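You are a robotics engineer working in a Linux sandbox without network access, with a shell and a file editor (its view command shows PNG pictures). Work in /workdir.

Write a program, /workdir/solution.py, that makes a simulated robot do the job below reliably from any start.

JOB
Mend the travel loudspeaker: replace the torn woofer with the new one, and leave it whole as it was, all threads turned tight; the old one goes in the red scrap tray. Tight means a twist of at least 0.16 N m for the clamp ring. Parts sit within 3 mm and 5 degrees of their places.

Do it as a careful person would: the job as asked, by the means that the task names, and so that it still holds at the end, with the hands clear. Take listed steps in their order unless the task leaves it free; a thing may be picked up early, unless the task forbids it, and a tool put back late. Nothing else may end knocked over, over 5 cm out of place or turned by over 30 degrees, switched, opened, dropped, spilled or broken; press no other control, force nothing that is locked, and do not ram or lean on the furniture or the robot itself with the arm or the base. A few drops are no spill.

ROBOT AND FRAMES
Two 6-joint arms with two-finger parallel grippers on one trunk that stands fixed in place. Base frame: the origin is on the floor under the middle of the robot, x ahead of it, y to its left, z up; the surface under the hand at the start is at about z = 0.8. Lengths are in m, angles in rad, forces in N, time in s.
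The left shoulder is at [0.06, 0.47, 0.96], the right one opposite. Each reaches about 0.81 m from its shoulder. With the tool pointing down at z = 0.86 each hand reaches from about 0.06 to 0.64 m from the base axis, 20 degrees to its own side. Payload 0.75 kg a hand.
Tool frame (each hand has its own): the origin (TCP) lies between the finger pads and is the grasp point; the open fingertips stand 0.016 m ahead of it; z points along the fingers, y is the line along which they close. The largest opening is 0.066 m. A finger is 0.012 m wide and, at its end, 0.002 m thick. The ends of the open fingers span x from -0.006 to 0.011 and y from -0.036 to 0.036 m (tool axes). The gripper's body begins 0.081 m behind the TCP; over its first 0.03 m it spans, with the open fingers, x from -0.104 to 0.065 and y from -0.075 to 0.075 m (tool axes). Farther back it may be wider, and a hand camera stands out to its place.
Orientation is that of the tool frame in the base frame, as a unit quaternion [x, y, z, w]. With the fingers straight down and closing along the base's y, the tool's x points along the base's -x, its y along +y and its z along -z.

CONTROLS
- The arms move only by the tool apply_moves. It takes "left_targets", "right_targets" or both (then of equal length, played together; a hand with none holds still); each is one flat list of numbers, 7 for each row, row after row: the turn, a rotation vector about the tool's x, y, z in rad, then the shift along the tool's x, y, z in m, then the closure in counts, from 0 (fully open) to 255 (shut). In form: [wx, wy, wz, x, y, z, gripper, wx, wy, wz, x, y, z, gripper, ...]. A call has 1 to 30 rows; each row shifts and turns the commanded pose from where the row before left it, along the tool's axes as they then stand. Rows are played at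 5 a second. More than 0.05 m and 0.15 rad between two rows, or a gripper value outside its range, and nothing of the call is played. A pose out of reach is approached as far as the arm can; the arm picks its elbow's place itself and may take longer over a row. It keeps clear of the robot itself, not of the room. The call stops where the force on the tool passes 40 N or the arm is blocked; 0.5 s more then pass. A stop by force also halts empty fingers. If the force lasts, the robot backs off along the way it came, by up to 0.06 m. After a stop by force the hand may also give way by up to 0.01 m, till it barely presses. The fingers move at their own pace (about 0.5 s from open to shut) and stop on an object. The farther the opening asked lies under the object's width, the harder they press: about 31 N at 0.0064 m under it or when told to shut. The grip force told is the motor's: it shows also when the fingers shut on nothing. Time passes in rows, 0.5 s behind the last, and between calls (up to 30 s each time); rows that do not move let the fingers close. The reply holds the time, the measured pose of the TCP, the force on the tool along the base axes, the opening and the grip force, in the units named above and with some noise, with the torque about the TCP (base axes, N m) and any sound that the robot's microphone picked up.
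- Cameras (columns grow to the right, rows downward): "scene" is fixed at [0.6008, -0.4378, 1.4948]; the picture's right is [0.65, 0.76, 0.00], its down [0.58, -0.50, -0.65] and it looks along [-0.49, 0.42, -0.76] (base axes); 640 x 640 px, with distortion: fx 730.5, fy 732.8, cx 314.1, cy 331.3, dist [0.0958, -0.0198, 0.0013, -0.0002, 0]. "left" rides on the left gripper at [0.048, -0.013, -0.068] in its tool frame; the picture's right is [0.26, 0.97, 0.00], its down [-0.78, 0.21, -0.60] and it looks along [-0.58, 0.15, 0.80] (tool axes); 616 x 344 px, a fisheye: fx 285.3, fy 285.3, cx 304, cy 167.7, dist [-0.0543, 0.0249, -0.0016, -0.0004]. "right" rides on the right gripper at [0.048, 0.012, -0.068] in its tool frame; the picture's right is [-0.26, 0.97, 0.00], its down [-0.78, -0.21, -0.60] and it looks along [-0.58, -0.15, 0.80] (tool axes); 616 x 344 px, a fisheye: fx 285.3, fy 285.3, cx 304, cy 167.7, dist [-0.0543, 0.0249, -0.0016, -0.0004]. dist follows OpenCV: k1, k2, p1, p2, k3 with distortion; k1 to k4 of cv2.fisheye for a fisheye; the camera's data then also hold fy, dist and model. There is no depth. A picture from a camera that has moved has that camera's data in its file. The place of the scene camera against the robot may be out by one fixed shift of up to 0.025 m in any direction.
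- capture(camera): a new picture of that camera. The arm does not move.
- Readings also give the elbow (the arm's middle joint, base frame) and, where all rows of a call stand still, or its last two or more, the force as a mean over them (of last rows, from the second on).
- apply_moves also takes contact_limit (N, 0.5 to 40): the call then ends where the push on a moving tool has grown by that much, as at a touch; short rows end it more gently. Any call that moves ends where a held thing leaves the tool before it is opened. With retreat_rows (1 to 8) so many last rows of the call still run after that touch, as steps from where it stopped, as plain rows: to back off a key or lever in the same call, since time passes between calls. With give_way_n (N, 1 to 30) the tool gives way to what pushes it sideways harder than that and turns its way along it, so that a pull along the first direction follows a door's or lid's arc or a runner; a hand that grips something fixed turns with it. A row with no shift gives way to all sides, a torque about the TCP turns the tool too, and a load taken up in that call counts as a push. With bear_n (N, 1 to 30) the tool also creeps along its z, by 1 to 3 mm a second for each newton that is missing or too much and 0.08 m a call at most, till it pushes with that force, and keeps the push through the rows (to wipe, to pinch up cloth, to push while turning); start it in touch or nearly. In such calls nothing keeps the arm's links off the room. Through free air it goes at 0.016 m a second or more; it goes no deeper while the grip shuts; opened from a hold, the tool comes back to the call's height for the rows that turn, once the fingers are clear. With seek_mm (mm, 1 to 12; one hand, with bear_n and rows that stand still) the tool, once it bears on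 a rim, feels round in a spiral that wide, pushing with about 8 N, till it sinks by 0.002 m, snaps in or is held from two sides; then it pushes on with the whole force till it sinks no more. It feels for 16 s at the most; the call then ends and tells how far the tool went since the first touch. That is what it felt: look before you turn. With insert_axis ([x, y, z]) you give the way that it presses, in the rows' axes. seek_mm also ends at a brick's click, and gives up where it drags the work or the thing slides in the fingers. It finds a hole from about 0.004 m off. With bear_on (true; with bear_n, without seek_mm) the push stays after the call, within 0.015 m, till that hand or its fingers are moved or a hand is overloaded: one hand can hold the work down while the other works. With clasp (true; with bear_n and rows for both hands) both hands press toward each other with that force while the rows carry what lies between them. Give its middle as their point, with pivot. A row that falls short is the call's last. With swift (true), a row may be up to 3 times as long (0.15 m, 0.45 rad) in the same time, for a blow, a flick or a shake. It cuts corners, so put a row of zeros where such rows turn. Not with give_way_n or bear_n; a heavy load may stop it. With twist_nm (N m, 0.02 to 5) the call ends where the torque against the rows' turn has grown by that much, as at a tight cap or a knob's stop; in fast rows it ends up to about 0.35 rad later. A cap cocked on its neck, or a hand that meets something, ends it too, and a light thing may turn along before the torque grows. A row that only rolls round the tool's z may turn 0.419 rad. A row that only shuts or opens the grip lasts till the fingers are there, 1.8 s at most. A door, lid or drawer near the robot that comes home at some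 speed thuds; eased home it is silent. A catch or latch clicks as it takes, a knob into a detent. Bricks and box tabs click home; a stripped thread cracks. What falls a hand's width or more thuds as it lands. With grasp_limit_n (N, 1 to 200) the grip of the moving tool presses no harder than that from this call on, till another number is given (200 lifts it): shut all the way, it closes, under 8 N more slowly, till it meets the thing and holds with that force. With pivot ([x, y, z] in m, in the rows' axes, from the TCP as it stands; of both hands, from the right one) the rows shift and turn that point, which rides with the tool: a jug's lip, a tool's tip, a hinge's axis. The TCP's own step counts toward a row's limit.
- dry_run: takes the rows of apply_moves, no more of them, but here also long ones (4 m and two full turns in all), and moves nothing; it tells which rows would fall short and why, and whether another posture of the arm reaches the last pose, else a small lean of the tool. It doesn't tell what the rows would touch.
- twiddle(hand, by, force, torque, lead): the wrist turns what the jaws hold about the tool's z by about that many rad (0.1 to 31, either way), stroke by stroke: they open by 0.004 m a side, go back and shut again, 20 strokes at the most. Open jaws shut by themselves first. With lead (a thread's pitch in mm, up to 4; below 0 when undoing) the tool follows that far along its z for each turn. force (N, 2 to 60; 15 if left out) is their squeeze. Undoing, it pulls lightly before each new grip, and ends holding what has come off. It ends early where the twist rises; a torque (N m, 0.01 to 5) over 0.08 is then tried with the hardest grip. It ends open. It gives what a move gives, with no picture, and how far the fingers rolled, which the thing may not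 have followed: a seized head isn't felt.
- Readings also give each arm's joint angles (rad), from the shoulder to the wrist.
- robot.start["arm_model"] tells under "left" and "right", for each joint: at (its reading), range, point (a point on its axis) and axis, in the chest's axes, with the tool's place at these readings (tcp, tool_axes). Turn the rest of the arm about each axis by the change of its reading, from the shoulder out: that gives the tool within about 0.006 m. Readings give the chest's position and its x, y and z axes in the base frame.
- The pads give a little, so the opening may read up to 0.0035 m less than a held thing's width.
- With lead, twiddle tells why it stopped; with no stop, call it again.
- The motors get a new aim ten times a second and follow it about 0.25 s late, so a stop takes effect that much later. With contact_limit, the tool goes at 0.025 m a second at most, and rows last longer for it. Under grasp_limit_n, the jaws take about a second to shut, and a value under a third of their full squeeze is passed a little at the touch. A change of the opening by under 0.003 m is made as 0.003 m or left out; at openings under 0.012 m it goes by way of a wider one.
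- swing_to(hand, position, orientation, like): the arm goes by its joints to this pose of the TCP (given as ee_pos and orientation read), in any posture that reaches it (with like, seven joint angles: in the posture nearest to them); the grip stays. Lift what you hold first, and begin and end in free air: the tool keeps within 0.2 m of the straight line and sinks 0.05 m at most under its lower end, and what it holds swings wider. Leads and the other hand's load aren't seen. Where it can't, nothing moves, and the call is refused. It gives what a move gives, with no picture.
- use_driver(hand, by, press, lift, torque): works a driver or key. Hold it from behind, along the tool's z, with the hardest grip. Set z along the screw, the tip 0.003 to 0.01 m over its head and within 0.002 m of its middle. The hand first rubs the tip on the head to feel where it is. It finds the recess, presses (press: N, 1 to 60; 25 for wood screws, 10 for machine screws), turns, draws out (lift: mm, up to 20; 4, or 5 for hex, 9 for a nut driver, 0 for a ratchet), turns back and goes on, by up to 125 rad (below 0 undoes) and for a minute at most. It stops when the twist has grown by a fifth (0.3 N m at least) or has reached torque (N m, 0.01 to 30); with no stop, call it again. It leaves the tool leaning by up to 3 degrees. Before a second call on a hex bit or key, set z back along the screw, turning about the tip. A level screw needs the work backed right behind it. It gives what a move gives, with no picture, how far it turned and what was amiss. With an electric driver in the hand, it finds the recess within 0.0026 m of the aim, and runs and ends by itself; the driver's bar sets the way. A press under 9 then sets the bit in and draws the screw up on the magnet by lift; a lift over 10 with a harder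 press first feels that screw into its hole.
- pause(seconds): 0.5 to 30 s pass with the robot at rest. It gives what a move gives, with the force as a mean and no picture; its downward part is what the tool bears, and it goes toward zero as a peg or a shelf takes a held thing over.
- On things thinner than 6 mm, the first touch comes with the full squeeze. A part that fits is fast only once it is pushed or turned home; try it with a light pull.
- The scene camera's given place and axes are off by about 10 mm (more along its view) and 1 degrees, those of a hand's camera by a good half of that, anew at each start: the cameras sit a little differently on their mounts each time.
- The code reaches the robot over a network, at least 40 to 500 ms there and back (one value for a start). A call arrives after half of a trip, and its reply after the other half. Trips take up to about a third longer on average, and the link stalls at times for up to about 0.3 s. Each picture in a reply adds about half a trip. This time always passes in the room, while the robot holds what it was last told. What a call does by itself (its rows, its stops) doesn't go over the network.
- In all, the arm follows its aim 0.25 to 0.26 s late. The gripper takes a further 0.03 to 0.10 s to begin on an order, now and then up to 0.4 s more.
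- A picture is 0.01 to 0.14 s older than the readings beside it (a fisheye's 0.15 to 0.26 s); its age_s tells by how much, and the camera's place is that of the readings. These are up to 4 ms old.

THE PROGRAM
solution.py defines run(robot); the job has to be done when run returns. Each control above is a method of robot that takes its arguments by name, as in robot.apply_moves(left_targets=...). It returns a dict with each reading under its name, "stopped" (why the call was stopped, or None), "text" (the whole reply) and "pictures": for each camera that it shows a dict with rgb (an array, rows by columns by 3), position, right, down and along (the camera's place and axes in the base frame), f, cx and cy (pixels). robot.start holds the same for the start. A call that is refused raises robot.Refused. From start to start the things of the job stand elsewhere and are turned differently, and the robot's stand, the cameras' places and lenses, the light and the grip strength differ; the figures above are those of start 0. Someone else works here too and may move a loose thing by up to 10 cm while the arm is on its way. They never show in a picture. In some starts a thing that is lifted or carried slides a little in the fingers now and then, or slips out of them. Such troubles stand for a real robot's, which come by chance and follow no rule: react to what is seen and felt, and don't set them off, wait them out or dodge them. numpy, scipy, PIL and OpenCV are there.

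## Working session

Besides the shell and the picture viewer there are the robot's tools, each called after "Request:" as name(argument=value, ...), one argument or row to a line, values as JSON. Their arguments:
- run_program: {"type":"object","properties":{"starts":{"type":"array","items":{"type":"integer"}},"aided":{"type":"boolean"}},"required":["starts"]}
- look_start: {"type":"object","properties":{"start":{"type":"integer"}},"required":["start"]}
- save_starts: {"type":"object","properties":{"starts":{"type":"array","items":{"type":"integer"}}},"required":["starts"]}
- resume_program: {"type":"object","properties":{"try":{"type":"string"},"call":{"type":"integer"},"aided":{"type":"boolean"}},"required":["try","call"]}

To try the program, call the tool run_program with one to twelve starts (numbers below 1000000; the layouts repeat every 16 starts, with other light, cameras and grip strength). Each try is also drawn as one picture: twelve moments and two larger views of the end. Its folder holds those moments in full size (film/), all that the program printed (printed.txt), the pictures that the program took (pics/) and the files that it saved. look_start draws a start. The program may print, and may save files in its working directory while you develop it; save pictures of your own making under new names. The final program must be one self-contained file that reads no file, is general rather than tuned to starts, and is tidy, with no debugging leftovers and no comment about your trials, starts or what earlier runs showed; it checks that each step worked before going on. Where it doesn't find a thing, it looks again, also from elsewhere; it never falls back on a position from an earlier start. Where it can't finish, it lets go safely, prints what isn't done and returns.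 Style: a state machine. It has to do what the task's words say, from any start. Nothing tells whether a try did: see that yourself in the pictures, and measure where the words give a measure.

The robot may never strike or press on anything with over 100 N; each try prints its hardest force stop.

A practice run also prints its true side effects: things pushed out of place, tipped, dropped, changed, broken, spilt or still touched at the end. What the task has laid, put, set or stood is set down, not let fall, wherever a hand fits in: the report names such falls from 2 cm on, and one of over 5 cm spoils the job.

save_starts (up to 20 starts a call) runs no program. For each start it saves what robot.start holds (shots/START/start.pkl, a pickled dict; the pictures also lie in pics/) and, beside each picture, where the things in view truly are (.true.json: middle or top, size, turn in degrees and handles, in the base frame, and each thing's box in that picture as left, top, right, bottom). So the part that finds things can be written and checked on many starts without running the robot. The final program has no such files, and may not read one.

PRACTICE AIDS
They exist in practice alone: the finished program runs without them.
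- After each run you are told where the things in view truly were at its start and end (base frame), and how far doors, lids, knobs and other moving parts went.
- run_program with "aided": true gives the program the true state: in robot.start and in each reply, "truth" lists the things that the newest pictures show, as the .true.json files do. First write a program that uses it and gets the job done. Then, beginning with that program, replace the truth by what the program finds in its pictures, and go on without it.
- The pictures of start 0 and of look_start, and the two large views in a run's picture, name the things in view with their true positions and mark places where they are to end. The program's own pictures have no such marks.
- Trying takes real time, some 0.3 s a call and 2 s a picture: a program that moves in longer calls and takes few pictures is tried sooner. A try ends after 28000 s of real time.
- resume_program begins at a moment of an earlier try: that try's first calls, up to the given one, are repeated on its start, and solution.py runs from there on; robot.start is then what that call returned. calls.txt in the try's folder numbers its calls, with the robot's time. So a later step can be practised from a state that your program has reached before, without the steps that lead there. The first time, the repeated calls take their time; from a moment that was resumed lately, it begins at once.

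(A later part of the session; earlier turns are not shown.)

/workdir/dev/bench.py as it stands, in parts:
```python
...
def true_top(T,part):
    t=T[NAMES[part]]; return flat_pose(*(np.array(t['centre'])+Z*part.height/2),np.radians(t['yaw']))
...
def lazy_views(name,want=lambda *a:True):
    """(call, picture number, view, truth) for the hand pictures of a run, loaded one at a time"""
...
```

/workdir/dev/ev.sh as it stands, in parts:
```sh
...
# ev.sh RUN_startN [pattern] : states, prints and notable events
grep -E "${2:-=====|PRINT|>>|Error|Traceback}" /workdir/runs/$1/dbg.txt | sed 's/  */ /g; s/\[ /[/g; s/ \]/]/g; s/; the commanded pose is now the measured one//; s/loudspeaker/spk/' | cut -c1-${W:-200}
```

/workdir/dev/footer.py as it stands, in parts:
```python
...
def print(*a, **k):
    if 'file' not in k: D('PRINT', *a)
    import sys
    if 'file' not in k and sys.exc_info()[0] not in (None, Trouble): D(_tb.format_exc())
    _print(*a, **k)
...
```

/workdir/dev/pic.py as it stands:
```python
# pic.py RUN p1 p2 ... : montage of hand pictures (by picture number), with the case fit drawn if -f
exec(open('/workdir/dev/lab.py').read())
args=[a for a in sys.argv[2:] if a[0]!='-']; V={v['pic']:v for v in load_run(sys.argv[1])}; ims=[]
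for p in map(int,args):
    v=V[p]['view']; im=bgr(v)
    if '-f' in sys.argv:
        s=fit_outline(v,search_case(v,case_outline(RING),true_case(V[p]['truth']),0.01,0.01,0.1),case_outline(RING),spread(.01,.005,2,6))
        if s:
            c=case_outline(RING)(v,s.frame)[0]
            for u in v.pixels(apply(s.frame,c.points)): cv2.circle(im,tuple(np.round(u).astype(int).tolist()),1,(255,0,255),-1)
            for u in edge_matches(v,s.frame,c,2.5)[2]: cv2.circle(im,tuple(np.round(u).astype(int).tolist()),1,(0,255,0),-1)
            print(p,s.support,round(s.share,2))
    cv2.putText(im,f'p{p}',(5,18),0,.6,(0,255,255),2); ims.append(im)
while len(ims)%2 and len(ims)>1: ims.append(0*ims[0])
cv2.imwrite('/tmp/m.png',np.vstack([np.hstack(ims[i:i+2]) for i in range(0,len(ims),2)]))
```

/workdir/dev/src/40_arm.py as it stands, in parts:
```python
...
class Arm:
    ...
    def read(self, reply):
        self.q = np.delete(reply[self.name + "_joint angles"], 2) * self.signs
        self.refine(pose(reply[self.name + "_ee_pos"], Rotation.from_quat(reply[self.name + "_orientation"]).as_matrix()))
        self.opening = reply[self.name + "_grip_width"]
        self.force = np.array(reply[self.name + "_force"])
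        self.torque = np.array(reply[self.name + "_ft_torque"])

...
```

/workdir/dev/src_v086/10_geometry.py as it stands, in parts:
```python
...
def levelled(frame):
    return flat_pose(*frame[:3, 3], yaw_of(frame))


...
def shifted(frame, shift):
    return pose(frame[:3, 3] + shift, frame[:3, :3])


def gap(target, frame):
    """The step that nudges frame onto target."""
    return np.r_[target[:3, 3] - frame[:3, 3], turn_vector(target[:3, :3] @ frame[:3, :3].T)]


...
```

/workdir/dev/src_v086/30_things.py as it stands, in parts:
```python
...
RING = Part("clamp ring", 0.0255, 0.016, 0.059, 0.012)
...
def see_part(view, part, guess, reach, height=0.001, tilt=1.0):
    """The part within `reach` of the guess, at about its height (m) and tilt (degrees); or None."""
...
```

```bash
cd /workdir && sed -n '/^\[168 /,/^\[196 /p' runs/088_start102/dbg.txt | cut -c1-220; python3 dev/calls.py 088_start102 172 196 right | cut -c1-200; python3 dev/pic.py 088_start102 55 56 57 58
```

```text
[168 p55 t1067] learn right 98 1.02 miss [-0.2  0.3 -0.5  0.1  0.1  0. ] rest [-0.  -0.  -0.2  0.1  0.  -0. ] case [ 352.7 -133.1] -74.2 err [ 0.8  0.2 -0.2 -2.9 -0.1 -2.2] [-0.1  1.1  0.1]
[168 p55 t1067] seat clamp ring [-1.9 -1.8 32. ] w 0.049
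[172 p55 t1072] settle right 4 [-0.5 -0.8  0.2 -0.3  0.3  0.2]
[173 p56 t1072] learn right 97 1.01 miss [ 0.  -0.2 -0.2 -0.  -0.   0. ] rest [ 0.  -0.  -0.1 -0.  -0.   0. ] case [ 352.7 -133.2] -74.2 err [ 0.8  0.2 -0.2 -2.9 -0.1 -2.2] [-0.1  1.1  0.1]
[173 p56 t1072] seat clamp ring [-0.6 -0.8 24.7] w 0.049
[177 p56 t1077] settle right 4 [0.4 0.3 0.7 0.1 0.1 0.2]
[182 p56 t1083] settle right 5 [-0.4  0.3  1.   0.1  0.3 -0.1]
[184 p57 t1084] learn right 95 1.01 miss [ 1.5  0.4  0.1 -0.   0.3 -1.8] rest [-0.1  0.   0.1 -0.   0.3 -0. ] case [ 354.4 -132.6] -76.0 err [ 0.8  0.2 -0.2 -2.9 -0.1 -2.2] [-0.1  1.1  0. ]
[184 p57 t1084] seat clamp ring [-2.1 -0.  14.4] w 0.0497
[190 p57 t1091] settle right 6 [-0.1  0.1  0.6  0.1  0.1 -0. ]
[191 p58 t1091] PRINT set the clamp ring on its thread: the loudspeaker is not where it was
[196 p58 t1097] ===== PUT_DOWN loudspeaker [ 357 -158  824] y-81 t0 | grille [403 -55 810] y-90 t0 | ring [ 357 -131  897] y-25 t18 | torn [327  37 816] y-124 t0 | new [ 352 -127  843] y48 t0
172 look r louds [ 360 -162 824] y-74 t0 | grill [403 -55 810] y-90 t0 | ring [ 351 -133 873] y-20 t1 | torn [327 37 816] y-124 t0 | new [ 352 -131 843] y29 t0
173 swing r n0 t1069 p[ 344.4 -136. 894.4] q5 -2.19 F[-2 -3 0] Tz0.02 w49.0
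174 apply r n4 t1070 p[ 347.8 -133.5 888.1] q5 -2.19 F[0 1 1] Tz0.00 w49.0
175 apply r n2 t1071 p[ 345.7 -135.5 887.4] q5 -2.19 F[0 1 0] Tz-0.01 w49.0
176 apply r n2 t1072 p[ 345.7 -135.4 887.5] q5 -2.19 F[ 1 -1 -1] Tz0.02 w49.0
177 look r ring [ 352 -132 866] y-20 t1
178 swing r n0 t1074 p[ 345.8 -135.3 887.7] q5 -2.19 F[ 0 -1 -2] Tz0.00 w49.0
179 apply r n2 t1075 p[ 347. -133.5 888. ] q5 -2.19 F[0 0 0] Tz-0.01 w49.0
180 apply r n2 t1076 p[ 346.8 -134.2 887.9] q5 -2.19 F[ 0 -1 0] Tz0.04 w49.0
181 apply r n2 t1077 p[ 346.7 -134.4 888. ] q5 -2.19 F[-1 -2 -1] Tz0.05 w49.0
182 swing r n0 t1078 p[ 346.8 -134.3 888.2] q5 -2.19 F[ 0 -1 0] Tz0.04 w49.0
183 apply r n5 t1079 p[ 347.8 -133.6 877.4] q5 -2.18 F[0 0 2] Tz0.01 w49.0
184 apply r n2 t1080 p[ 345.6 -134.6 877.3] q5 -2.18 F[-2 -1 -4] Tz0.00 w49.0
185 apply r n2 t1082 p[ 346. -134.5 877.3] q5 -2.18 F[-2 -2 1] Tz-0.01 w49.0
186 apply r n2 t1083 p[ 346. -134.5 877.4] q5 -2.18 F[-4 -4 -1] Tz0.01 w49.0
187 apply r n2 t1084 p[ 346.1 -134.3 877.5] q5 -2.18 F[-3 -4 -1] Tz-0.02 w49.7 {'grasp_limit_n': 2}
188 look r louds [ 361 -161 824] y-76 t0 | ring [ 354 -131 856] y-22 t0 | new [ 353 -131 844] y38 t0
189 swing r n0 t1085 p[ 346.4 -134.3 877.4] q5 -2.18 F[-3 -2 1] Tz0.00 w49.7
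190 apply r n2 t1087 p[ 350.2 -133.5 877. ] q5 -2.18 F[0 0 1] Tz-0.02 w51.1
191 apply r n2 t1088 p[ 347.4 -134.3 876.6] q5 -2.19 F[1 2 1] Tz0.01 w51.1
192 apply r n2 t1089 p[ 348.5 -134.7 877. ] q5 -2.18 F[-1 0 -1] Tz-0.03 w51.1
193 apply r n2 t1090 p[ 348.1 -134.3 877.1] q5 -2.18 F[ 0 0 -1] Tz-0.01 w51.1
194 apply r n2 t1091 p[ 348.1 -134.2 877.2] q5 -2.18 F[0 0 0] Tz-0.01 w51.1
195 look r louds [ 357 -158 824] y-81 t0 | ring [ 358 -131 868] y-25 t18 | new [ 352 -127 843] y48 t0
196 swing r n0 t1092 p[ 348.1 -134.2 877.2] q5 -2.18 F[0 0 0] Tz0.05 w51.1
```

View /tmp/m.png

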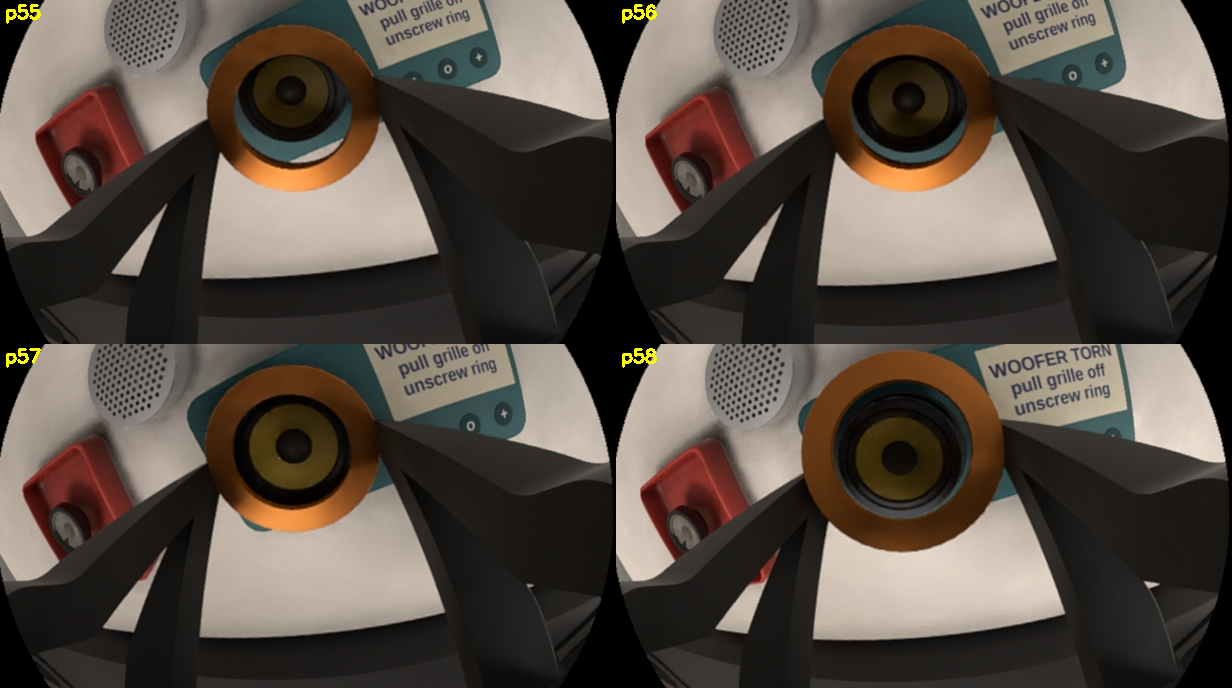

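```bash
cd /workdir && grep -n "THREAD_LENGTH =" dev/src/*.py; python3 dev/calls.py 088_start102 226 250 right | cut -c1-200; for s in 40 41; do n=$(grep -m1 "===== TIGHTEN" runs/086_start$s/dbg.txt | sed 's/^\[\([0-9]*\).*/\1/'); grep "seat clamp" runs/086_start$s/dbg.txt; python3 dev/calls.py 086_start$s $((n-22)) $n | grep -v "swing\|apply" | cut -c1-200; done; cat dev/calls.py
```

```text
dev/src/30_things.py:121:THREAD_LENGTH = 0.0045
226 look r louds [ 357 -158 824] y-81 t0 | grill [403 -55 810] y-90 t0 | ring [ 450 -130 834] y141 t1 | torn [327 37 816] y-124 t0 | new [ 352 -127 843] y48 t0
227 apply r n9 t1146 p[ 357.5 -124.9 896. ] q5 0.41 F[ 4 4 -1] Tz0.00 w49.3
228 look r ring [ 353 -127 881] y151 t1
229 swing r n0 t1147 p[ 357.3 -124.9 896.1] q5 0.41 F[4 4 0] Tz0.01 w49.3
230 apply r n4 t1149 p[ 357.9 -124.5 893.3] q5 0.41 F[2 2 1] Tz0.01 w49.3
231 apply r n2 t1150 p[ 357.7 -124.5 893.1] q5 0.41 F[2 1 1] Tz0.04 w49.3
232 apply r n2 t1151 p[ 356.8 -125.4 890.8] q5 0.42 F[2 2 2] Tz0.04 w49.3
233 apply r n2 t1152 p[ 356.6 -125.4 890.7] q5 0.42 F[0 1 0] Tz-0.01 w49.3
234 look r ring [ 352 -127 876] y151 t1
235 swing r n0 t1153 p[ 356.6 -125.3 890.7] q5 0.42 F[1 1 0] Tz0.01 w49.3
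236 apply r n2 t1154 p[ 356.6 -125.3 890.7] q5 0.42 F[1 1 0] Tz0.00 w49.3
237 apply r n2 t1155 p[ 356.6 -125.2 890.7] q5 0.42 F[ 0 0 -1] Tz0.01 w49.3
238 swing r n0 t1156 p[ 356.6 -125.2 890.7] q5 0.42 F[0 1 0] Tz-0.02 w49.3
239 apply r n5 t1158 p[ 357.4 -124.5 879.8] q5 0.42 F[1 0 2] Tz0.00 w49.3
240 apply r n2 t1159 p[ 355.1 -126.5 880.3] q5 0.41 F[-3 -3 -1] Tz0.00 w49.3
241 apply r n2 t1160 p[ 356. -125.4 880.4] q5 0.41 F[-1 0 -1] Tz0.00 w49.3
242 apply r n2 t1161 p[ 356.1 -125.2 880.5] q5 0.41 F[ 0 0 -1] Tz0.02 w49.3
243 apply r n2 t1162 p[ 356.2 -125.1 880.6] q5 0.41 F[-1 -1 0] Tz-0.01 w50.0 {'grasp_limit_n': 2}
244 look r ring [ 352 -127 865] y151 t1
245 apply r n1 t1164 p[ 356.3 -124.9 880.7] q5 0.41 F[-1 -2 1] Tz0.00 w54.0 {'grasp_limit_n': 2}
246 apply r n1 t1165 p[ 356.4 -124.9 880.8] q5 0.41 F[-2 -1 0] Tz0.02 w65.9 {'grasp_limit_n': 200}
247 apply r n4 t1166 p[ 355.3 -126.2 884.7] q5 0.41 F[-1 0 -3] Tz0.02 w65.9
248 look r ring [ 352 -127 856] y151 t0
249 apply r n2 t1168 p[ 355.5 -126. 885.7] q5 0.44 F[ 0 0 -2] Tz0.01 w65.9
250 apply r n2 t1169 p[ 356.4 -124.9 888.7] q5 0.47 F[ 0 -1 -2] Tz-0.01 w65.9
[223 p40 t387] seat clamp ring [ 0.1 -0.2 31.4] w 0.0502
[228 p41 t392] seat clamp ring [-0.1 -0.6 25. ] w 0.0502
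[236 p42 t399] seat clamp ring [ 0.6  0.4 11.5] w 0.0509
[242 p43 t405] seat clamp ring [ 0.2  0.1 12.6] w 0.0509
228 look r louds [358 -44 824] y-19 t0 | grill [263 16 810] y-2 t0 | ring [328 -35 876] y81 t1 | torn [293 187 816] y-120 t0 | new [329 -34 843] y68 t0
236 look r ring [329 -34 863] y81 t1
242 look r ring [329 -34 864] y81 t1
246 look r ring [329 -34 856] y81 t0
[275 p46 t480] seat clamp ring [-0.2  0.6 32.1] w 0.0502
[279 p47 t484] seat clamp ring [ 0.3  0.6 22.9] w 0.0502
[287 p48 t492] seat clamp ring [ 0.2  0.2 13.2] w 0.0509
273 look l louds [487 80 824] y-94 t0 | grill [506 208 810] y0 t0 | ring [393 81 835] y13 t1 | torn [391 188 816] y-90 t0 | new [490 112 843] y61 t0
275 look l ring [489 112 883] y39 t1
279 look l ring [490 112 874] y38 t1
287 look l ring [490 111 864] y38 t1
291 look l ring [490 111 856] y38 t0
# calls.py RUN from to [arm]: compact per-call readings
import sys,pickle,glob,numpy as np
np.set_printoptions(precision=1,suppress=True,linewidth=220)
d=glob.glob(f'/workdir/runs/{sys.argv[1]}*')[0]; LOG,V=pickle.load(open(d+'/log.pkl','rb'))
first=int(open(d+'/dbg.txt').readline().split()[0][1:]); off=first if first>2 else 0
a,b=int(sys.argv[2]),int(sys.argv[3]); last={}
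for i,(m,k,r) in enumerate(LOG,1+off):
    if not a<=i<=b: continue
    if m=='capture':
        T={t['name']:t for t in r.get('truth') or [] if 'centre' in t}
        s=' | '.join(f"{n.split()[-1 if 'woofer' not in n else 0][:5]} {np.round(np.array(T[n]['centre'])*1e3).astype(int)} y{T[n]['yaw']:.0f} t{T[n]['tilt']}" for n in ('travel loudspeaker','round grille','clamp ring','torn woofer','new woofer') if n in T and (last.get(n)!=(T[n]['centre'],T[n]['yaw'])))
        for n in T: last[n]=(T[n]['centre'],T[n].get('yaw'))
        print(i,'look',k['camera'][0],' '.join(s.split())); continue
    arm=sys.argv[4] if len(sys.argv)>4 else k.get('hand') or ('left' if 'left_targets' in k else 'right')
    rows=np.reshape(k.get(arm+'_targets',[]),(-1,7))
    o={x:y for x,y in k.items() if x in('twist_nm','grasp_limit_n')}
    s=f"{i} {m[:5]} {arm[0]} n{len(rows)} t{r['t']:.0f} p{np.array(r[arm+'_ee_pos'])*1e3} q5 {r[arm+'_joint angles'][6]:.2f} F{np.round(r[arm+'_force']).astype(int)} Tz{r[arm+'_ft_torque'][2]:.2f} w{r[arm+'_grip_width']*1e3:.1f} {o or ''} {(r['stopped'] or '')[:60]} {r.get('heard') or ''}"
    print(' '.join(s.split()))
```

```bash
cd /workdir && python3 dev/calls.py 088_start102 152 173 right | cut -c1-200; sed -n '/^def see_part/,/^def spot_part/p' dev/src/30_things.py; cat dev/slips.py
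```

```text
152 look r louds [ 360 -162 824] y-74 t0 | grill [403 -55 810] y-90 t0 | ring [ 276 -183 808] y-45 t0 | torn [327 37 816] y-124 t0 | new [ 352 -131 843] y29 t0
153 apply r n12 t1042 p[ 279. -182.4 857.4] q5 0.17 F[-1 0 0] Tz-0.03 w65.9
154 look r ring [ 295 -262 808] y-44 t0
155 swing r n0 t1043 p[ 278.4 -182.4 856.9] q5 0.17 F[0 0 0] Tz0.00 w65.9
156 swing r n0 t1044 p[ 278.1 -182.5 856.9] q5 0.17 F[ 0 -1 -1] Tz0.00 w65.9
157 apply r n0 t1045 p[ 278.2 -182.4 857. ] q5 0.17 F[-1 -1 0] Tz-0.01 w65.9 {'grasp_limit_n': 200}
158 apply r n1 t1046 p[ 278.2 -182.3 857.1] q5 0.17 F[-1 -1 -1] Tz0.01 w65.9 {'grasp_limit_n': 200}
159 apply r n23 t1052 p[ 290.4 -264. 857.2] q5 -1.86 F[-1 1 2] Tz-0.01 w65.9
160 look r 
161 apply r n2 t1053 p[ 290.3 -264.1 838.8] q5 -1.84 F[1 1 2] Tz0.03 w65.9
162 look r 
163 swing r n0 t1054 p[ 289.5 -263.8 837.9] q5 -1.84 F[-1 0 1] Tz0.00 w65.9
164 apply r n7 t1056 p[ 290.2 -263.1 819.6] q5 -1.82 F[0 0 2] Tz-0.05 w65.9
165 apply r n2 t1057 p[ 290.2 -264.8 819.7] q5 -1.81 F[2 0 0] Tz0.01 w65.9
166 apply r n2 t1058 p[ 290.2 -264.8 819.8] q5 -1.80 F[ 1 0 -1] Tz0.00 w65.9
167 apply r n1 t1061 p[ 289.7 -264.7 819.9] q5 -1.81 F[0 0 1] Tz0.03 w50.4 {'grasp_limit_n': 4}
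168 apply r n2 t1062 p[ 289.6 -264.7 819.7] q5 -1.82 F[0 0 0] Tz0.02 w49.7 {'grasp_limit_n': 200}
169 apply r n9 t1064 p[ 288.8 -264.7 849.9] q5 -1.85 F[ 0 0 -2] Tz0.07 w49.7
170 look r ring [ 294 -263 838] y-44 t0
171 apply r n10 t1067 p[ 344.3 -136.3 894.8] q5 -2.19 F[-4 -4 0] Tz0.01 w49.0
172 look r ring [ 351 -133 873] y-20 t1
173 swing r n0 t1069 p[ 344.4 -136. 894.4] q5 -2.19 F[-2 -3 0] Tz0.02 w49.0
def see_part(view, part, guess, reach, height=0.001, tilt=1.0):
    """The part within `reach` of the guess, at about its height (m) and tilt (degrees); or None."""
    if part is GRILLE:
        return see_grille(view, guess, reach) or see_grille(view, guess, reach, bright=True)
    outline, start = OUTLINES[part], guess
    height = min(height, 0.001) if part is NEW else height      # its cone is too small to tell the distance
    turns, fine = (span(np.pi / 4, 0.13), 0.003) if part is TRAY else ([0.0], 0.0015)
    for wide, step, width in ((reach, 2.4 * fine, 1.4 * fine), (min(reach, 0.006), 0.8 * fine, fine)):
        shifts = grid(span(wide, step), span(wide, step), span(2 * height, 0.005) if height > 0.002 else [0.0])
        shifts = shifts[view.shows(view.pixels(start[:3, 3] + shifts), -20)]
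        if not len(shifts):
            return None
        start = search_outline(view, [start @ flat_pose(0, 0, 0, yaw) for yaw in turns], outline, shifts, width)
        turns = np.array(turns)[abs(np.array(turns)) < 0.01]
    best = None
    for shift in np.r_[[0 * X], circle(4) * 0.003]:
        seen = fit_outline(view, shifted(start, shift), outline, spread(0.01, height, tilt, 10))
        if seen and (not best or seen.support > best.support):
            best = seen
        if best and best.share > 0.8:
            break
    return best if best and best.support >= 36 and best.share > (0.7 if part is RING else 0.55) else None


def spot_part(view, part, height):
# every loss of a held part in the logs, how it came to lie, and how the try ended
import glob,re,sys,os
for f in sorted(glob.glob('/workdir/runs/0[4-9]*/dbg.txt')+glob.glob('/workdir/runs/1*/dbg.txt')):
    if f.split('/')[-2][:3]<sys.argv[1]: continue
    L=open(f).read().split('\n'); marks=[i for i,l in enumerate(L) if '=====' in l]
    end='OK' if any('is mended' in l for l in L) else 'FAIL' if any('Not done' in l for l in L) else '-'
    for a,b in zip(marks,marks[1:]):
        if not any('PRINT' in l and ('left the tool' in l or 'slipped' in l) for l in L[a:b]): continue
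        def tilts(l): return {m[0]:(' '.join(m[1].split()),int(m[2])) for m in re.findall(r'(grille|ring|new|torn) (\[[^\]]*\]) y-?\d+ t(\d+)',l)}
        t0,t1=tilts(L[a]),tilts(L[b])
        print(f.split('/')[-2],L[a].split()[0],L[a].split()[4],[(k,t0[k][0],t1.get(k)) for k in t0 if t0[k]!=t1.get(k)],end)
```

```bash
cd /workdir && sed -n '105,300p' dev/src/30_things.py
```

```text
class Part:
    name: str
    radius: float
    height: float
    seat: float = 0.0       # the height of its top over the bench, when it is in its place
    grip: float = 0.0       # how far below its top the fingertips take it


GRILLE = Part("grille", 0.029, 0.0205, 0.0625, 0.0165)
RING = Part("clamp ring", 0.0255, 0.016, 0.059, 0.012)
TORN = Part("torn woofer", 0.02, 0.025, 0.056, 0.0055)
NEW = Part("new woofer", 0.02, 0.025, 0.056, 0.0065)
TRAY = Part("scrap tray", 0.05, 0.024)
SPEAKER = Part("loudspeaker", 0.066, CASE_TOP)
NECK = Part("neck", 0.022, 0.006, 0.048, 0.0045)
TRAY_FLOOR = 0.004
THREAD_LENGTH = 0.0045
ROUND = circle(72)


def facing(view, frame, points, normals):
    """Which points of an upright wall face the camera."""
    return ((apply(inverse(frame), view.frame[:3, 3]) - points) * normals).sum(1) > 0


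def wall_outline(view, frame, rim, normals, depth, *images):
    """A wall's silhouette: its top edge on the far side, its foot on the near side."""
    points = rim - Z * depth * facing(view, frame, rim, normals)[:, None]
    return Contour(points, np.cross(Z, normals), normals, *images)


def circle_outline(radius, depth, normals, *images):
    """A level circle; with a negative radius its normals point inward, as round a hole."""
    return Contour(normals * radius - Z * depth, np.cross(Z, normals), normals, *images)


def ring_outline(view, frame):
    """Those edges of the ring's top face behind which no wall shows: the far rim, and the near side of the hole."""
    far = ROUND[~facing(view, frame, ROUND * 0.04, ROUND)]
    near = ROUND[facing(view, frame, ROUND * 0.0, ROUND)]
    images = -view.warmth, view.orange, 1 - view.orange, np.maximum(view.yellow, 1 - view.clear)
    return [circle_outline(0.0257, 0.0009, far, *images), circle_outline(-0.0173, 0.0009, -near, *images)]


def new_outline(view, frame):
    return [circle_outline(0.01425, 0.0015, ROUND, -view.warmth, view.yellow, 1 - view.yellow)]


def shows_cone(view, frame):
    """Whether the new woofer's yellow cone is there."""
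    return sample(view.yellow, view.pixels(apply(frame, ROUND * 0.009 - Z * 0.0015))).mean() > 0.25


def tray_outline(view, frame):
    rim, normals = rounded_rim(-TRAY.radius, TRAY.radius, TRAY.radius, 0.008)
    return [wall_outline(view, frame, rim, normals, TRAY.height - 0.002, -view.warmth, view.red, 1 - view.red)]


OUTLINES = {RING: ring_outline, NEW: new_outline, TRAY: tray_outline}


def see_part(view, part, guess, reach, height=0.001, tilt=1.0):
    """The part within `reach` of the guess, at about its height (m) and tilt (degrees); or None."""
    if part is GRILLE:
        return see_grille(view, guess, reach) or see_grille(view, guess, reach, bright=True)
    outline, start = OUTLINES[part], guess
    height = min(height, 0.001) if part is NEW else height      # its cone is too small to tell the distance
    turns, fine = (span(np.pi / 4, 0.13), 0.003) if part is TRAY else ([0.0], 0.0015)
    for wide, step, width in ((reach, 2.4 * fine, 1.4 * fine), (min(reach, 0.006), 0.8 * fine, fine)):
        shifts = grid(span(wide, step), span(wide, step), span(2 * height, 0.005) if height > 0.002 else [0.0])
        shifts = shifts[view.shows(view.pixels(start[:3, 3] + shifts), -20)]
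        if not len(shifts):
            return None
        start = search_outline(view, [start @ flat_pose(0, 0, 0, yaw) for yaw in turns], outline, shifts, width)
        turns = np.array(turns)[abs(np.array(turns)) < 0.01]
    best = None
    for shift in np.r_[[0 * X], circle(4) * 0.003]:
        seen = fit_outline(view, shifted(start, shift), outline, spread(0.01, height, tilt, 10))
        if seen and (not best or seen.support > best.support):
            best = seen
        if best and best.share > 0.8:
            break
    return best if best and best.support >= 36 and best.share > (0.7 if part is RING else 0.55) else None


def spot_part(view, part, height):
    """Sightings of the part anywhere in the picture, standing upright with its top at that height."""
    if part is GRILLE:
        blue = view.colour[..., 2]
        marks = cv2.blur(cv2.morphologyEx(blue, cv2.MORPH_BLACKHAT, np.ones((7, 7))) * view.neutral, (15, 15)) > 0.07
    else:
        marks = {RING: view.orange, NEW: view.yellow, TRAY: view.red}[part] > 0.5
    _, _, stats, centres = cv2.connectedComponentsWithStats(marks.astype(np.uint8))
    found = []
    for index in 1 + np.argsort(-stats[1:, cv2.CC_STAT_AREA])[:20]:
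        place = view.on_level(centres[index], height)
        size = (part.radius * view.focal[0] / np.linalg.norm(place - view.frame[:3, 3])) ** 2 * np.pi
        if in_work_area(place) and 0.12 < stats[index, cv2.CC_STAT_AREA] / size < 3:
            found.append(see_part(view, part, pose(place), 0.8 * part.radius))
    return sorted((seen for seen in found if seen and seen.share > 0.75), key=lambda seen: -seen.support)


# ---------------------------------------------------------------- the grille's holes

HOLE_PITCH = 0.0042
HOLE_REACH = 5.8
SIXTH = np.exp(1j * np.pi / 3)
LATTICE = grid(np.arange(-14, 15), np.arange(-14, 15)) @ [1, SIXTH]


def hole_spots(view, bright):
    """The middles of dark spots; with `bright`, also of those through which the bench shines."""
    blue = view.rgb[..., 2]
    if bright:
        face = cv2.medianBlur(view.rgb.astype(np.uint8), 17).astype(np.float32)
        depth = ndimage.gaussian_filter(np.minimum(abs(view.rgb - face).max(2) / (face.max(2) + 12), 0.3), 1.3) * 2.5
    else:
        around = cv2.morphologyEx(blue, cv2.MORPH_CLOSE, cv2.getStructuringElement(cv2.MORPH_ELLIPSE, (11, 11)))
        depth = ndimage.gaussian_filter((around - blue) / (around + 12), 0.5)
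    peaks = np.argwhere((depth == ndimage.maximum_filter(depth, 5)) & (depth > 0.22))
    spots, window = peaks[:, ::-1].astype(float), grid(span(3, 0.5), span(3, 0.5))
    window = window[np.linalg.norm(window, axis=1) <= 3]
    for _ in range(4):
        values = sample(depth, spots[:, None] + window)
        weight = np.clip(values - 0.5 * values.max(1, keepdims=True), 1e-9, None)
        spots += weight @ window / weight.sum(1, keepdims=True)
    return spots[view.shows(spots, 4)]


def number_holes(places):
    """Lattice coordinates of spots given as complex places, and which spots lie on the lattice."""
    steps = places[:, None] - places
    close = (abs(steps) > 0.55 * HOLE_PITCH) & (abs(steps) < 1.4 * HOLE_PITCH)
    order = (close * (steps / (abs(steps) + 1e-9)) ** 6).sum(1)
    order = (abs(steps) < 2.5 * HOLE_PITCH) @ order
    seed = abs(order).argmax()
    if abs(order[seed]) < 25:
        return None
    near = abs(steps[seed]) < 2.5 * HOLE_PITCH
    guess = (places - places[seed]) / (abs(steps)[near][close[near]].mean() * np.exp(1j * np.angle(order[seed]) / 6))
    x, y = guess.real, guess.imag
    for radius in (1.9, 3.2, 5, 8, 12):
        numbers = LATTICE[abs(guess[:, None] - LATTICE).argmin(1)]
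        good = (abs(guess - numbers) < 0.28) & (abs(numbers) < radius)
        terms = np.stack([x * 0 + 1, x, y] + ([x * x, x * y, y * y] if radius > 4 else []), 1)
        guess = terms @ np.linalg.lstsq(terms[good], numbers[good], rcond=None)[0]
    good = (abs(guess - numbers) < 0.2) & ((close & good).sum(1) >= 2)
    counts = (abs(numbers[good, None] - LATTICE) < HOLE_REACH).sum(0)
    if np.sort(counts)[-2] > counts.max() - 2:
        return None
    numbers = numbers - LATTICE[counts.argmax()]
    return numbers, good & (abs(numbers) < HOLE_REACH)


def see_grille(view, guess, reach, bright=False):
    """The grille's pose from its holes, at the one of its six equal turns nearest the guess."""
    spots = hole_spots(view, bright)
    back = inverse(guess)
    eye, rays = apply(back, view.frame[:3, 3]), view.rays(spots) @ back[:3, :3].T
    places = (eye + rays * eye[2] / np.maximum(-rays[:, 2:], 1e-3))[:, :2] @ [1, 1j]
    near = abs(places) < HOLE_REACH * HOLE_PITCH + reach
    numbered = number_holes(places[near]) if near.sum() >= 40 else None
    if numbered is None:
        return None
    numbers, good = numbered
    numbers, places, spots = numbers[good], places[near][good], spots[near][good]
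    scale, middle = np.polyfit(numbers, places, 1)
    numbers = numbers * np.exp(1j * (np.angle(scale) - wrap(np.angle(scale), np.pi / 3))) * HOLE_PITCH
    holes = np.repeat(np.c_[numbers.real, numbers.imag, np.zeros(len(numbers))], 2, axis=0)
    frame = guess @ flat_pose(middle.real, middle.imag, 0, wrap(np.angle(scale), np.pi / 3))
    edges = np.tile(np.eye(2), (len(spots), 1)), np.repeat(spots, 2, axis=0), 1.0
    for cutoff in (40, 4, 1.2):
        frame, covariance, miss = adjust(view, frame, frame, spread(1, 1, 90, 90), apply(frame, holes), *edges, cutoff, 0.0)
    support = int((np.linalg.norm(miss.reshape(-1, 2), axis=1) < 0.7).sum())
    return Sighting(frame, covariance / 16, support, support / 121) if support >= 50 else None
```

```bash
cd /workdir && tail -8 dev/bench.py; cat > /tmp/t.py <<'P'
exec(open('/workdir/dev/bench.py').read())
def want(pic,T,opening,tool): return 'clamp ring' in T and abs(opening-.05)<.002 and T['clamp ring']['centre'][2]>.825 and not (abs(T['clamp ring']['centre'][2]-.853)<.005)
for run in sys.argv[1:]:
  for item in lazy_views(run,want):
    n,pic,v,T=item[:4]
    true=true_top(T,RING); s=f'{run} p{pic} z{true[2,3]*1e3:.0f}'
    base=see_part(v,RING,true,.008,.002,3)
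    if not base: print(s,'none'); continue
    b=levelled(base.frame); s+=f' base {gap(base.frame,true)[2]*1e3:.1f} {base.support} {base.share:.2f}'
    for up in (0,.005,.010):
        for h in (.002,.006):
            r=see_part(v,RING,shifted(b,Z*up),.008,h,3)
            s+=f' |{up*1e3:.0f},{h*1e3:.0f}: '+('none' if not r else f'{gap(r.frame,b)[2]*1e3:.1f} {r.support}')
    print(s,flush=True)
P
python3 /tmp/t.py 088_start102 086_start40 086_start41 086_start42 086_start43 086_start44 086_start45 2>&1 | cut -c1-200
```

```text
    LOG,V=pickle.load(open(d+'/log.pkl','rb'))
    caps=[(i,r['pictures'][k['camera']]) for i,(m,k,r) in enumerate(LOG,1) if m=='capture']
    files=sorted(glob.glob(d+'/pics/*.png'),key=lambda f:(int(os.path.basename(f).split('_')[0]),f))[-len(caps):]
    for pic,name,frame,tool,opening,truth in V:
        if not want(pic,truth,opening,tool): continue
        p=dict(caps[pic-1][1]);p['rgb']=cv2.imread(files[pic-1])[...,::-1]
        v=View(p,frame); mask_fingers(v,tool,opening)
        yield caps[pic-1][0],pic,v,truth
088_start102 p54 z846 base 0.1 101 0.97 |0,2: 0.0 101 |0,6: 0.0 101 |5,2: none |5,6: 0.0 101 |10,2: none |10,6: 0.0 101
088_start102 p55 z881 base -0.2 96 0.93 |0,2: 0.0 96 |0,6: 0.0 96 |5,2: none |5,6: 0.0 96 |10,2: none |10,6: 0.0 96
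088_start102 p56 z874 base -0.3 99 0.95 |0,2: -0.0 99 |0,6: -0.0 99 |5,2: none |5,6: -0.0 99 |10,2: none |10,6: -0.0 99
088_start102 p58 z876 base -0.4 100 0.96 |0,2: 0.0 98 |0,6: 0.0 98 |5,2: none |5,6: 0.0 98 |10,2: none |10,6: 0.0 98
088_start102 p59 z851 base -0.3 108 1.00 |0,2: -0.0 108 |0,6: -0.0 108 |5,2: none |5,6: -0.0 108 |10,2: none |10,6: -0.0 108
088_start102 p63 z842 base 0.1 107 0.99 |0,2: -0.4 107 |0,6: -0.5 107 |5,2: none |5,6: -0.5 107 |10,2: none |10,6: -0.5 107
088_start102 p64 z889 base -0.1 106 0.98 |0,2: -0.0 106 |0,6: -0.0 106 |5,2: none |5,6: -0.0 106 |10,2: none |10,6: -0.0 106
088_start102 p65 z884 base -0.3 102 0.94 |0,2: -0.0 101 |0,6: -0.0 101 |5,2: none |5,6: -0.0 101 |10,2: none |10,6: -0.0 101
088_start102 p66 z873 base 0.6 97 0.92 |0,2: 0.0 96 |0,6: -0.0 96 |5,2: none |5,6: -0.0 96 |10,2: none |10,6: -0.0 96
086_start40 p23 z873 base -0.3 93 0.96 |0,2: -0.0 93 |0,6: -0.0 93 |5,2: none |5,6: -0.0 93 |10,2: none |10,6: -0.0 93
086_start40 p24 z889 base -0.7 94 0.96 |0,2: -0.0 94 |0,6: -0.0 94 |5,2: none |5,6: -0.0 94 |10,2: none |10,6: -0.0 94
086_start40 p25 z849 base 0.2 94 0.94 |0,2: 0.0 94 |0,6: 0.0 94 |5,2: none |5,6: 0.0 94 |10,2: none |10,6: 0.0 94
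086_start40 p39 z844 base -0.0 108 1.00 |0,2: -0.0 108 |0,6: -0.0 108 |5,2: none |5,6: -0.0 108 |10,2: none |10,6: -0.0 108
086_start40 p40 z891 base -0.7 108 1.00 |0,2: -0.0 108 |0,6: -0.0 108 |5,2: none |5,6: -0.0 108 |10,2: none |10,6: -0.0 108
086_start40 p41 z884 base -0.2 108 1.00 |0,2: -0.0 108 |0,6: -0.0 108 |5,2: none |5,6: -0.0 108 |10,2: none |10,6: -0.0 108
086_start40 p42 z871 base -0.8 104 0.99 |0,2: -0.0 104 |0,6: -0.0 104 |5,2: none |5,6: -0.0 104 |10,2: none |10,6: -0.0 104
086_start40 p43 z872 base -0.6 105 1.00 |0,2: -0.0 105 |0,6: -0.0 105 |5,2: none |5,6: -0.0 105 |10,2: none |10,6: -0.0 105
086_start41 p25 z873 base -0.2 95 0.96 |0,2: -0.0 95 |0,6: -0.0 95 |5,2: none |5,6: -0.0 95 |10,2: none |10,6: -0.0 95
086_start41 p26 z886 base 0.4 92 0.93 |0,2: 0.0 92 |0,6: 0.0 92 |5,2: none |5,6: 0.0 92 |10,2: none |10,6: 0.0 92
086_start41 p27 z850 base -0.2 86 0.86 |0,2: -0.0 86 |0,6: -0.0 86 |5,2: none |5,6: -0.0 86 |10,2: none |10,6: -0.0 86
086_start41 p45 z843 base 0.1 92 0.85 |0,2: 0.0 91 |0,6: 0.0 91 |5,2: none |5,6: 0.0 91 |10,2: none |10,6: 0.0 91
086_start41 p46 z891 base 0.2 91 0.88 |0,2: 0.0 92 |0,6: 0.0 92 |5,2: none |5,6: 0.0 92 |10,2: none |10,6: 0.0 92
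086_start41 p47 z882 base -0.0 96 0.92 |0,2: 0.0 96 |0,6: 0.0 96 |5,2: none |5,6: 0.0 96 |10,2: none |10,6: 0.0 96
086_start41 p48 z872 base 0.3 92 0.90 |0,2: 0.0 93 |0,6: 0.0 93 |5,2: none |5,6: 0.0 93 |10,2: none |10,6: 0.0 93
086_start42 p22 z875 base 0.8 90 0.98 |0,2: 0.0 90 |0,6: 0.0 90 |5,2: none |5,6: 0.0 90 |10,2: none |10,6: 0.0 90
086_start42 p23 z893 base 0.4 87 0.95 |0,2: 0.0 87 |0,6: 0.0 87 |5,2: none |5,6: 0.0 87 |10,2: none |10,6: 0.0 87
086_start42 p24 z849 base 0.3 91 0.97 |0,2: -0.0 92 |0,6: -0.0 92 |5,2: none |5,6: -0.0 92 |10,2: none |10,6: -0.0 92
086_start42 p38 z844 base -0.0 108 1.00 |0,2: -0.0 108 |0,6: -0.0 108 |5,2: none |5,6: -0.0 108 |10,2: none |10,6: -0.0 108
086_start42 p39 z892 base -0.5 107 0.99 |0,2: 0.0 107 |0,6: 0.0 107 |5,2: none |5,6: 0.0 107 |10,2: none |10,6: 0.0 107
086_start42 p40 z882 base 0.2 108 1.00 |0,2: 0.0 108 |0,6: 0.0 108 |5,2: none |5,6: 0.0 108 |10,2: none |10,6: 0.0 108
086_start42 p41 z873 base -0.4 108 1.00 |0,2: -0.0 108 |0,6: -0.0 108 |5,2: none |5,6: -0.0 108 |10,2: none |10,6: -0.0 108
086_start42 p42 z873 base -0.1 108 1.00 |0,2: -0.0 108 |0,6: -0.0 108 |5,2: none |5,6: -0.0 108 |10,2: none |10,6: -0.0 108
086_start42 p43 z873 base -0.1 108 1.00 |0,2: -0.0 108 |0,6: -0.0 108 |5,2: none |5,6: -0.0 108 |10,2: none |10,6: -0.0 108
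086_start43 p23 z873 base 0.1 83 0.94 |0,2: 0.0 83 |0,6: 0.0 83 |5,2: none |5,6: 0.0 83 |10,2: none |10,6: 0.0 83
086_start43 p24 z890 base 0.1 85 0.97 |0,2: 0.0 85 |0,6: 0.0 85 |5,2: none |5,6: 0.0 85 |10,2: none |10,6: 0.0 85
086_start43 p25 z852 base 0.1 81 0.95 |0,2: -0.0 81 |0,6: -0.0 81 |5,2: 2.9 49 |5,6: -0.0 81 |10,2: none |10,6: -0.0 81
086_start43 p39 z841 base 0.1 92 0.99 |0,2: -0.0 92 |0,6: -0.0 92 |5,2: none |5,6: -0.0 92 |10,2: none |10,6: -0.0 92
086_start43 p40 z889 base 0.7 85 0.96 |0,2: 0.0 85 |0,6: 0.0 85 |5,2: none |5,6: 0.0 85 |10,2: none |10,6: 0.0 85
086_start43 p41 z882 base 0.1 81 0.92 |0,2: -0.0 81 |0,6: -0.0 81 |5,2: none |5,6: -0.0 81 |10,2: none |10,6: -0.0 81
086_start43 p42 z872 base 0.5 84 1.00 |0,2: -0.0 83 |0,6: -0.0 83 |5,2: none |5,6: -0.0 83 |10,2: none |10,6: -0.0 83
086_start44 p22 z871 base 0.2 86 0.99 |0,2: -0.0 86 |0,6: 0.0 86 |5,2: none |5,6: 0.0 86 |10,2: none |10,6: 0.0 86
086_start44 p23 z884 base 0.3 85 0.99 |0,2: 0.0 85 |0,6: 0.0 85 |5,2: none |5,6: 0.0 85 |10,2: none |10,6: 0.0 85
086_start44 p24 z850 base 0.5 87 0.99 |0,2: 0.0 87 |0,6: 0.0 87 |5,2: none |5,6: 0.0 87 |10,2: none |10,6: 0.0 87
086_start44 p38 z843 base 1.5 89 0.99 |0,2: 0.0 89 |0,6: 0.0 89 |5,2: none |5,6: 0.0 89 |10,2: none |10,6: 0.0 89
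086_start44 p39 z887 base 1.1 83 0.98 |0,2: 0.0 83 |0,6: 0.0 83 |5,2: none |5,6: 0.0 83 |10,2: none |10,6: 0.0 83
086_start44 p40 z883 base 0.4 82 0.94 |0,2: 0.0 81 |0,6: 0.0 81 |5,2: none |5,6: 0.0 81 |10,2: none |10,6: 0.0 81
086_start44 p41 z873 base 0.1 75 0.97 |0,2: 0.0 75 |0,6: 0.0 75 |5,2: none |5,6: 0.0 75 |10,2: none |10,6: 0.0 75
086_start44 p42 z873 base 0.5 79 0.98 |0,2: 0.0 79 |0,6: 0.0 79 |5,2: none |5,6: 0.0 79 |10,2: none |10,6: 0.0 79
086_start45 p26 z873 base -0.1 87 0.94 |0,2: 0.0 87 |0,6: 0.0 87 |5,2: none |5,6: 0.0 87 |10,2: none |10,6: 0.0 87
086_start45 p27 z888 base -0.2 87 0.93 |0,2: -0.0 87 |0,6: -0.0 87 |5,2: none |5,6: -0.0 87 |10,2: none |10,6: -0.0 87
086_start45 p28 z849 base 0.3 85 0.89 |0,2: 0.0 85 |0,6: 0.0 85 |5,2: none |5,6: 0.0 85 |10,2: none |10,6: 0.0 85
086_start45 p42 z843 base 0.5 86 0.88 |0,2: 0.0 86 |0,6: 0.0 86 |5,2: none |5,6: 0.0 86 |10,2: none |10,6: 0.0 86
086_start45 p43 z891 base -0.3 77 0.87 |0,2: -0.0 77 |0,6: -0.0 77 |5,2: none |5,6: -0.0 77 |10,2: none |10,6: -0.0 77
086_start45 p44 z885 base 0.1 85 0.89 |0,2: 0.0 85 |0,6: 0.0 85 |5,2: none |5,6: 0.0 85 |10,2: none |10,6: 0.0 85
086_start45 p45 z874 base 0.1 84 0.87 |0,2: -0.0 83 |0,6: -0.0 83 |5,2: none |5,6: -0.0 83 |10,2: none |10,6: -0.0 83
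```

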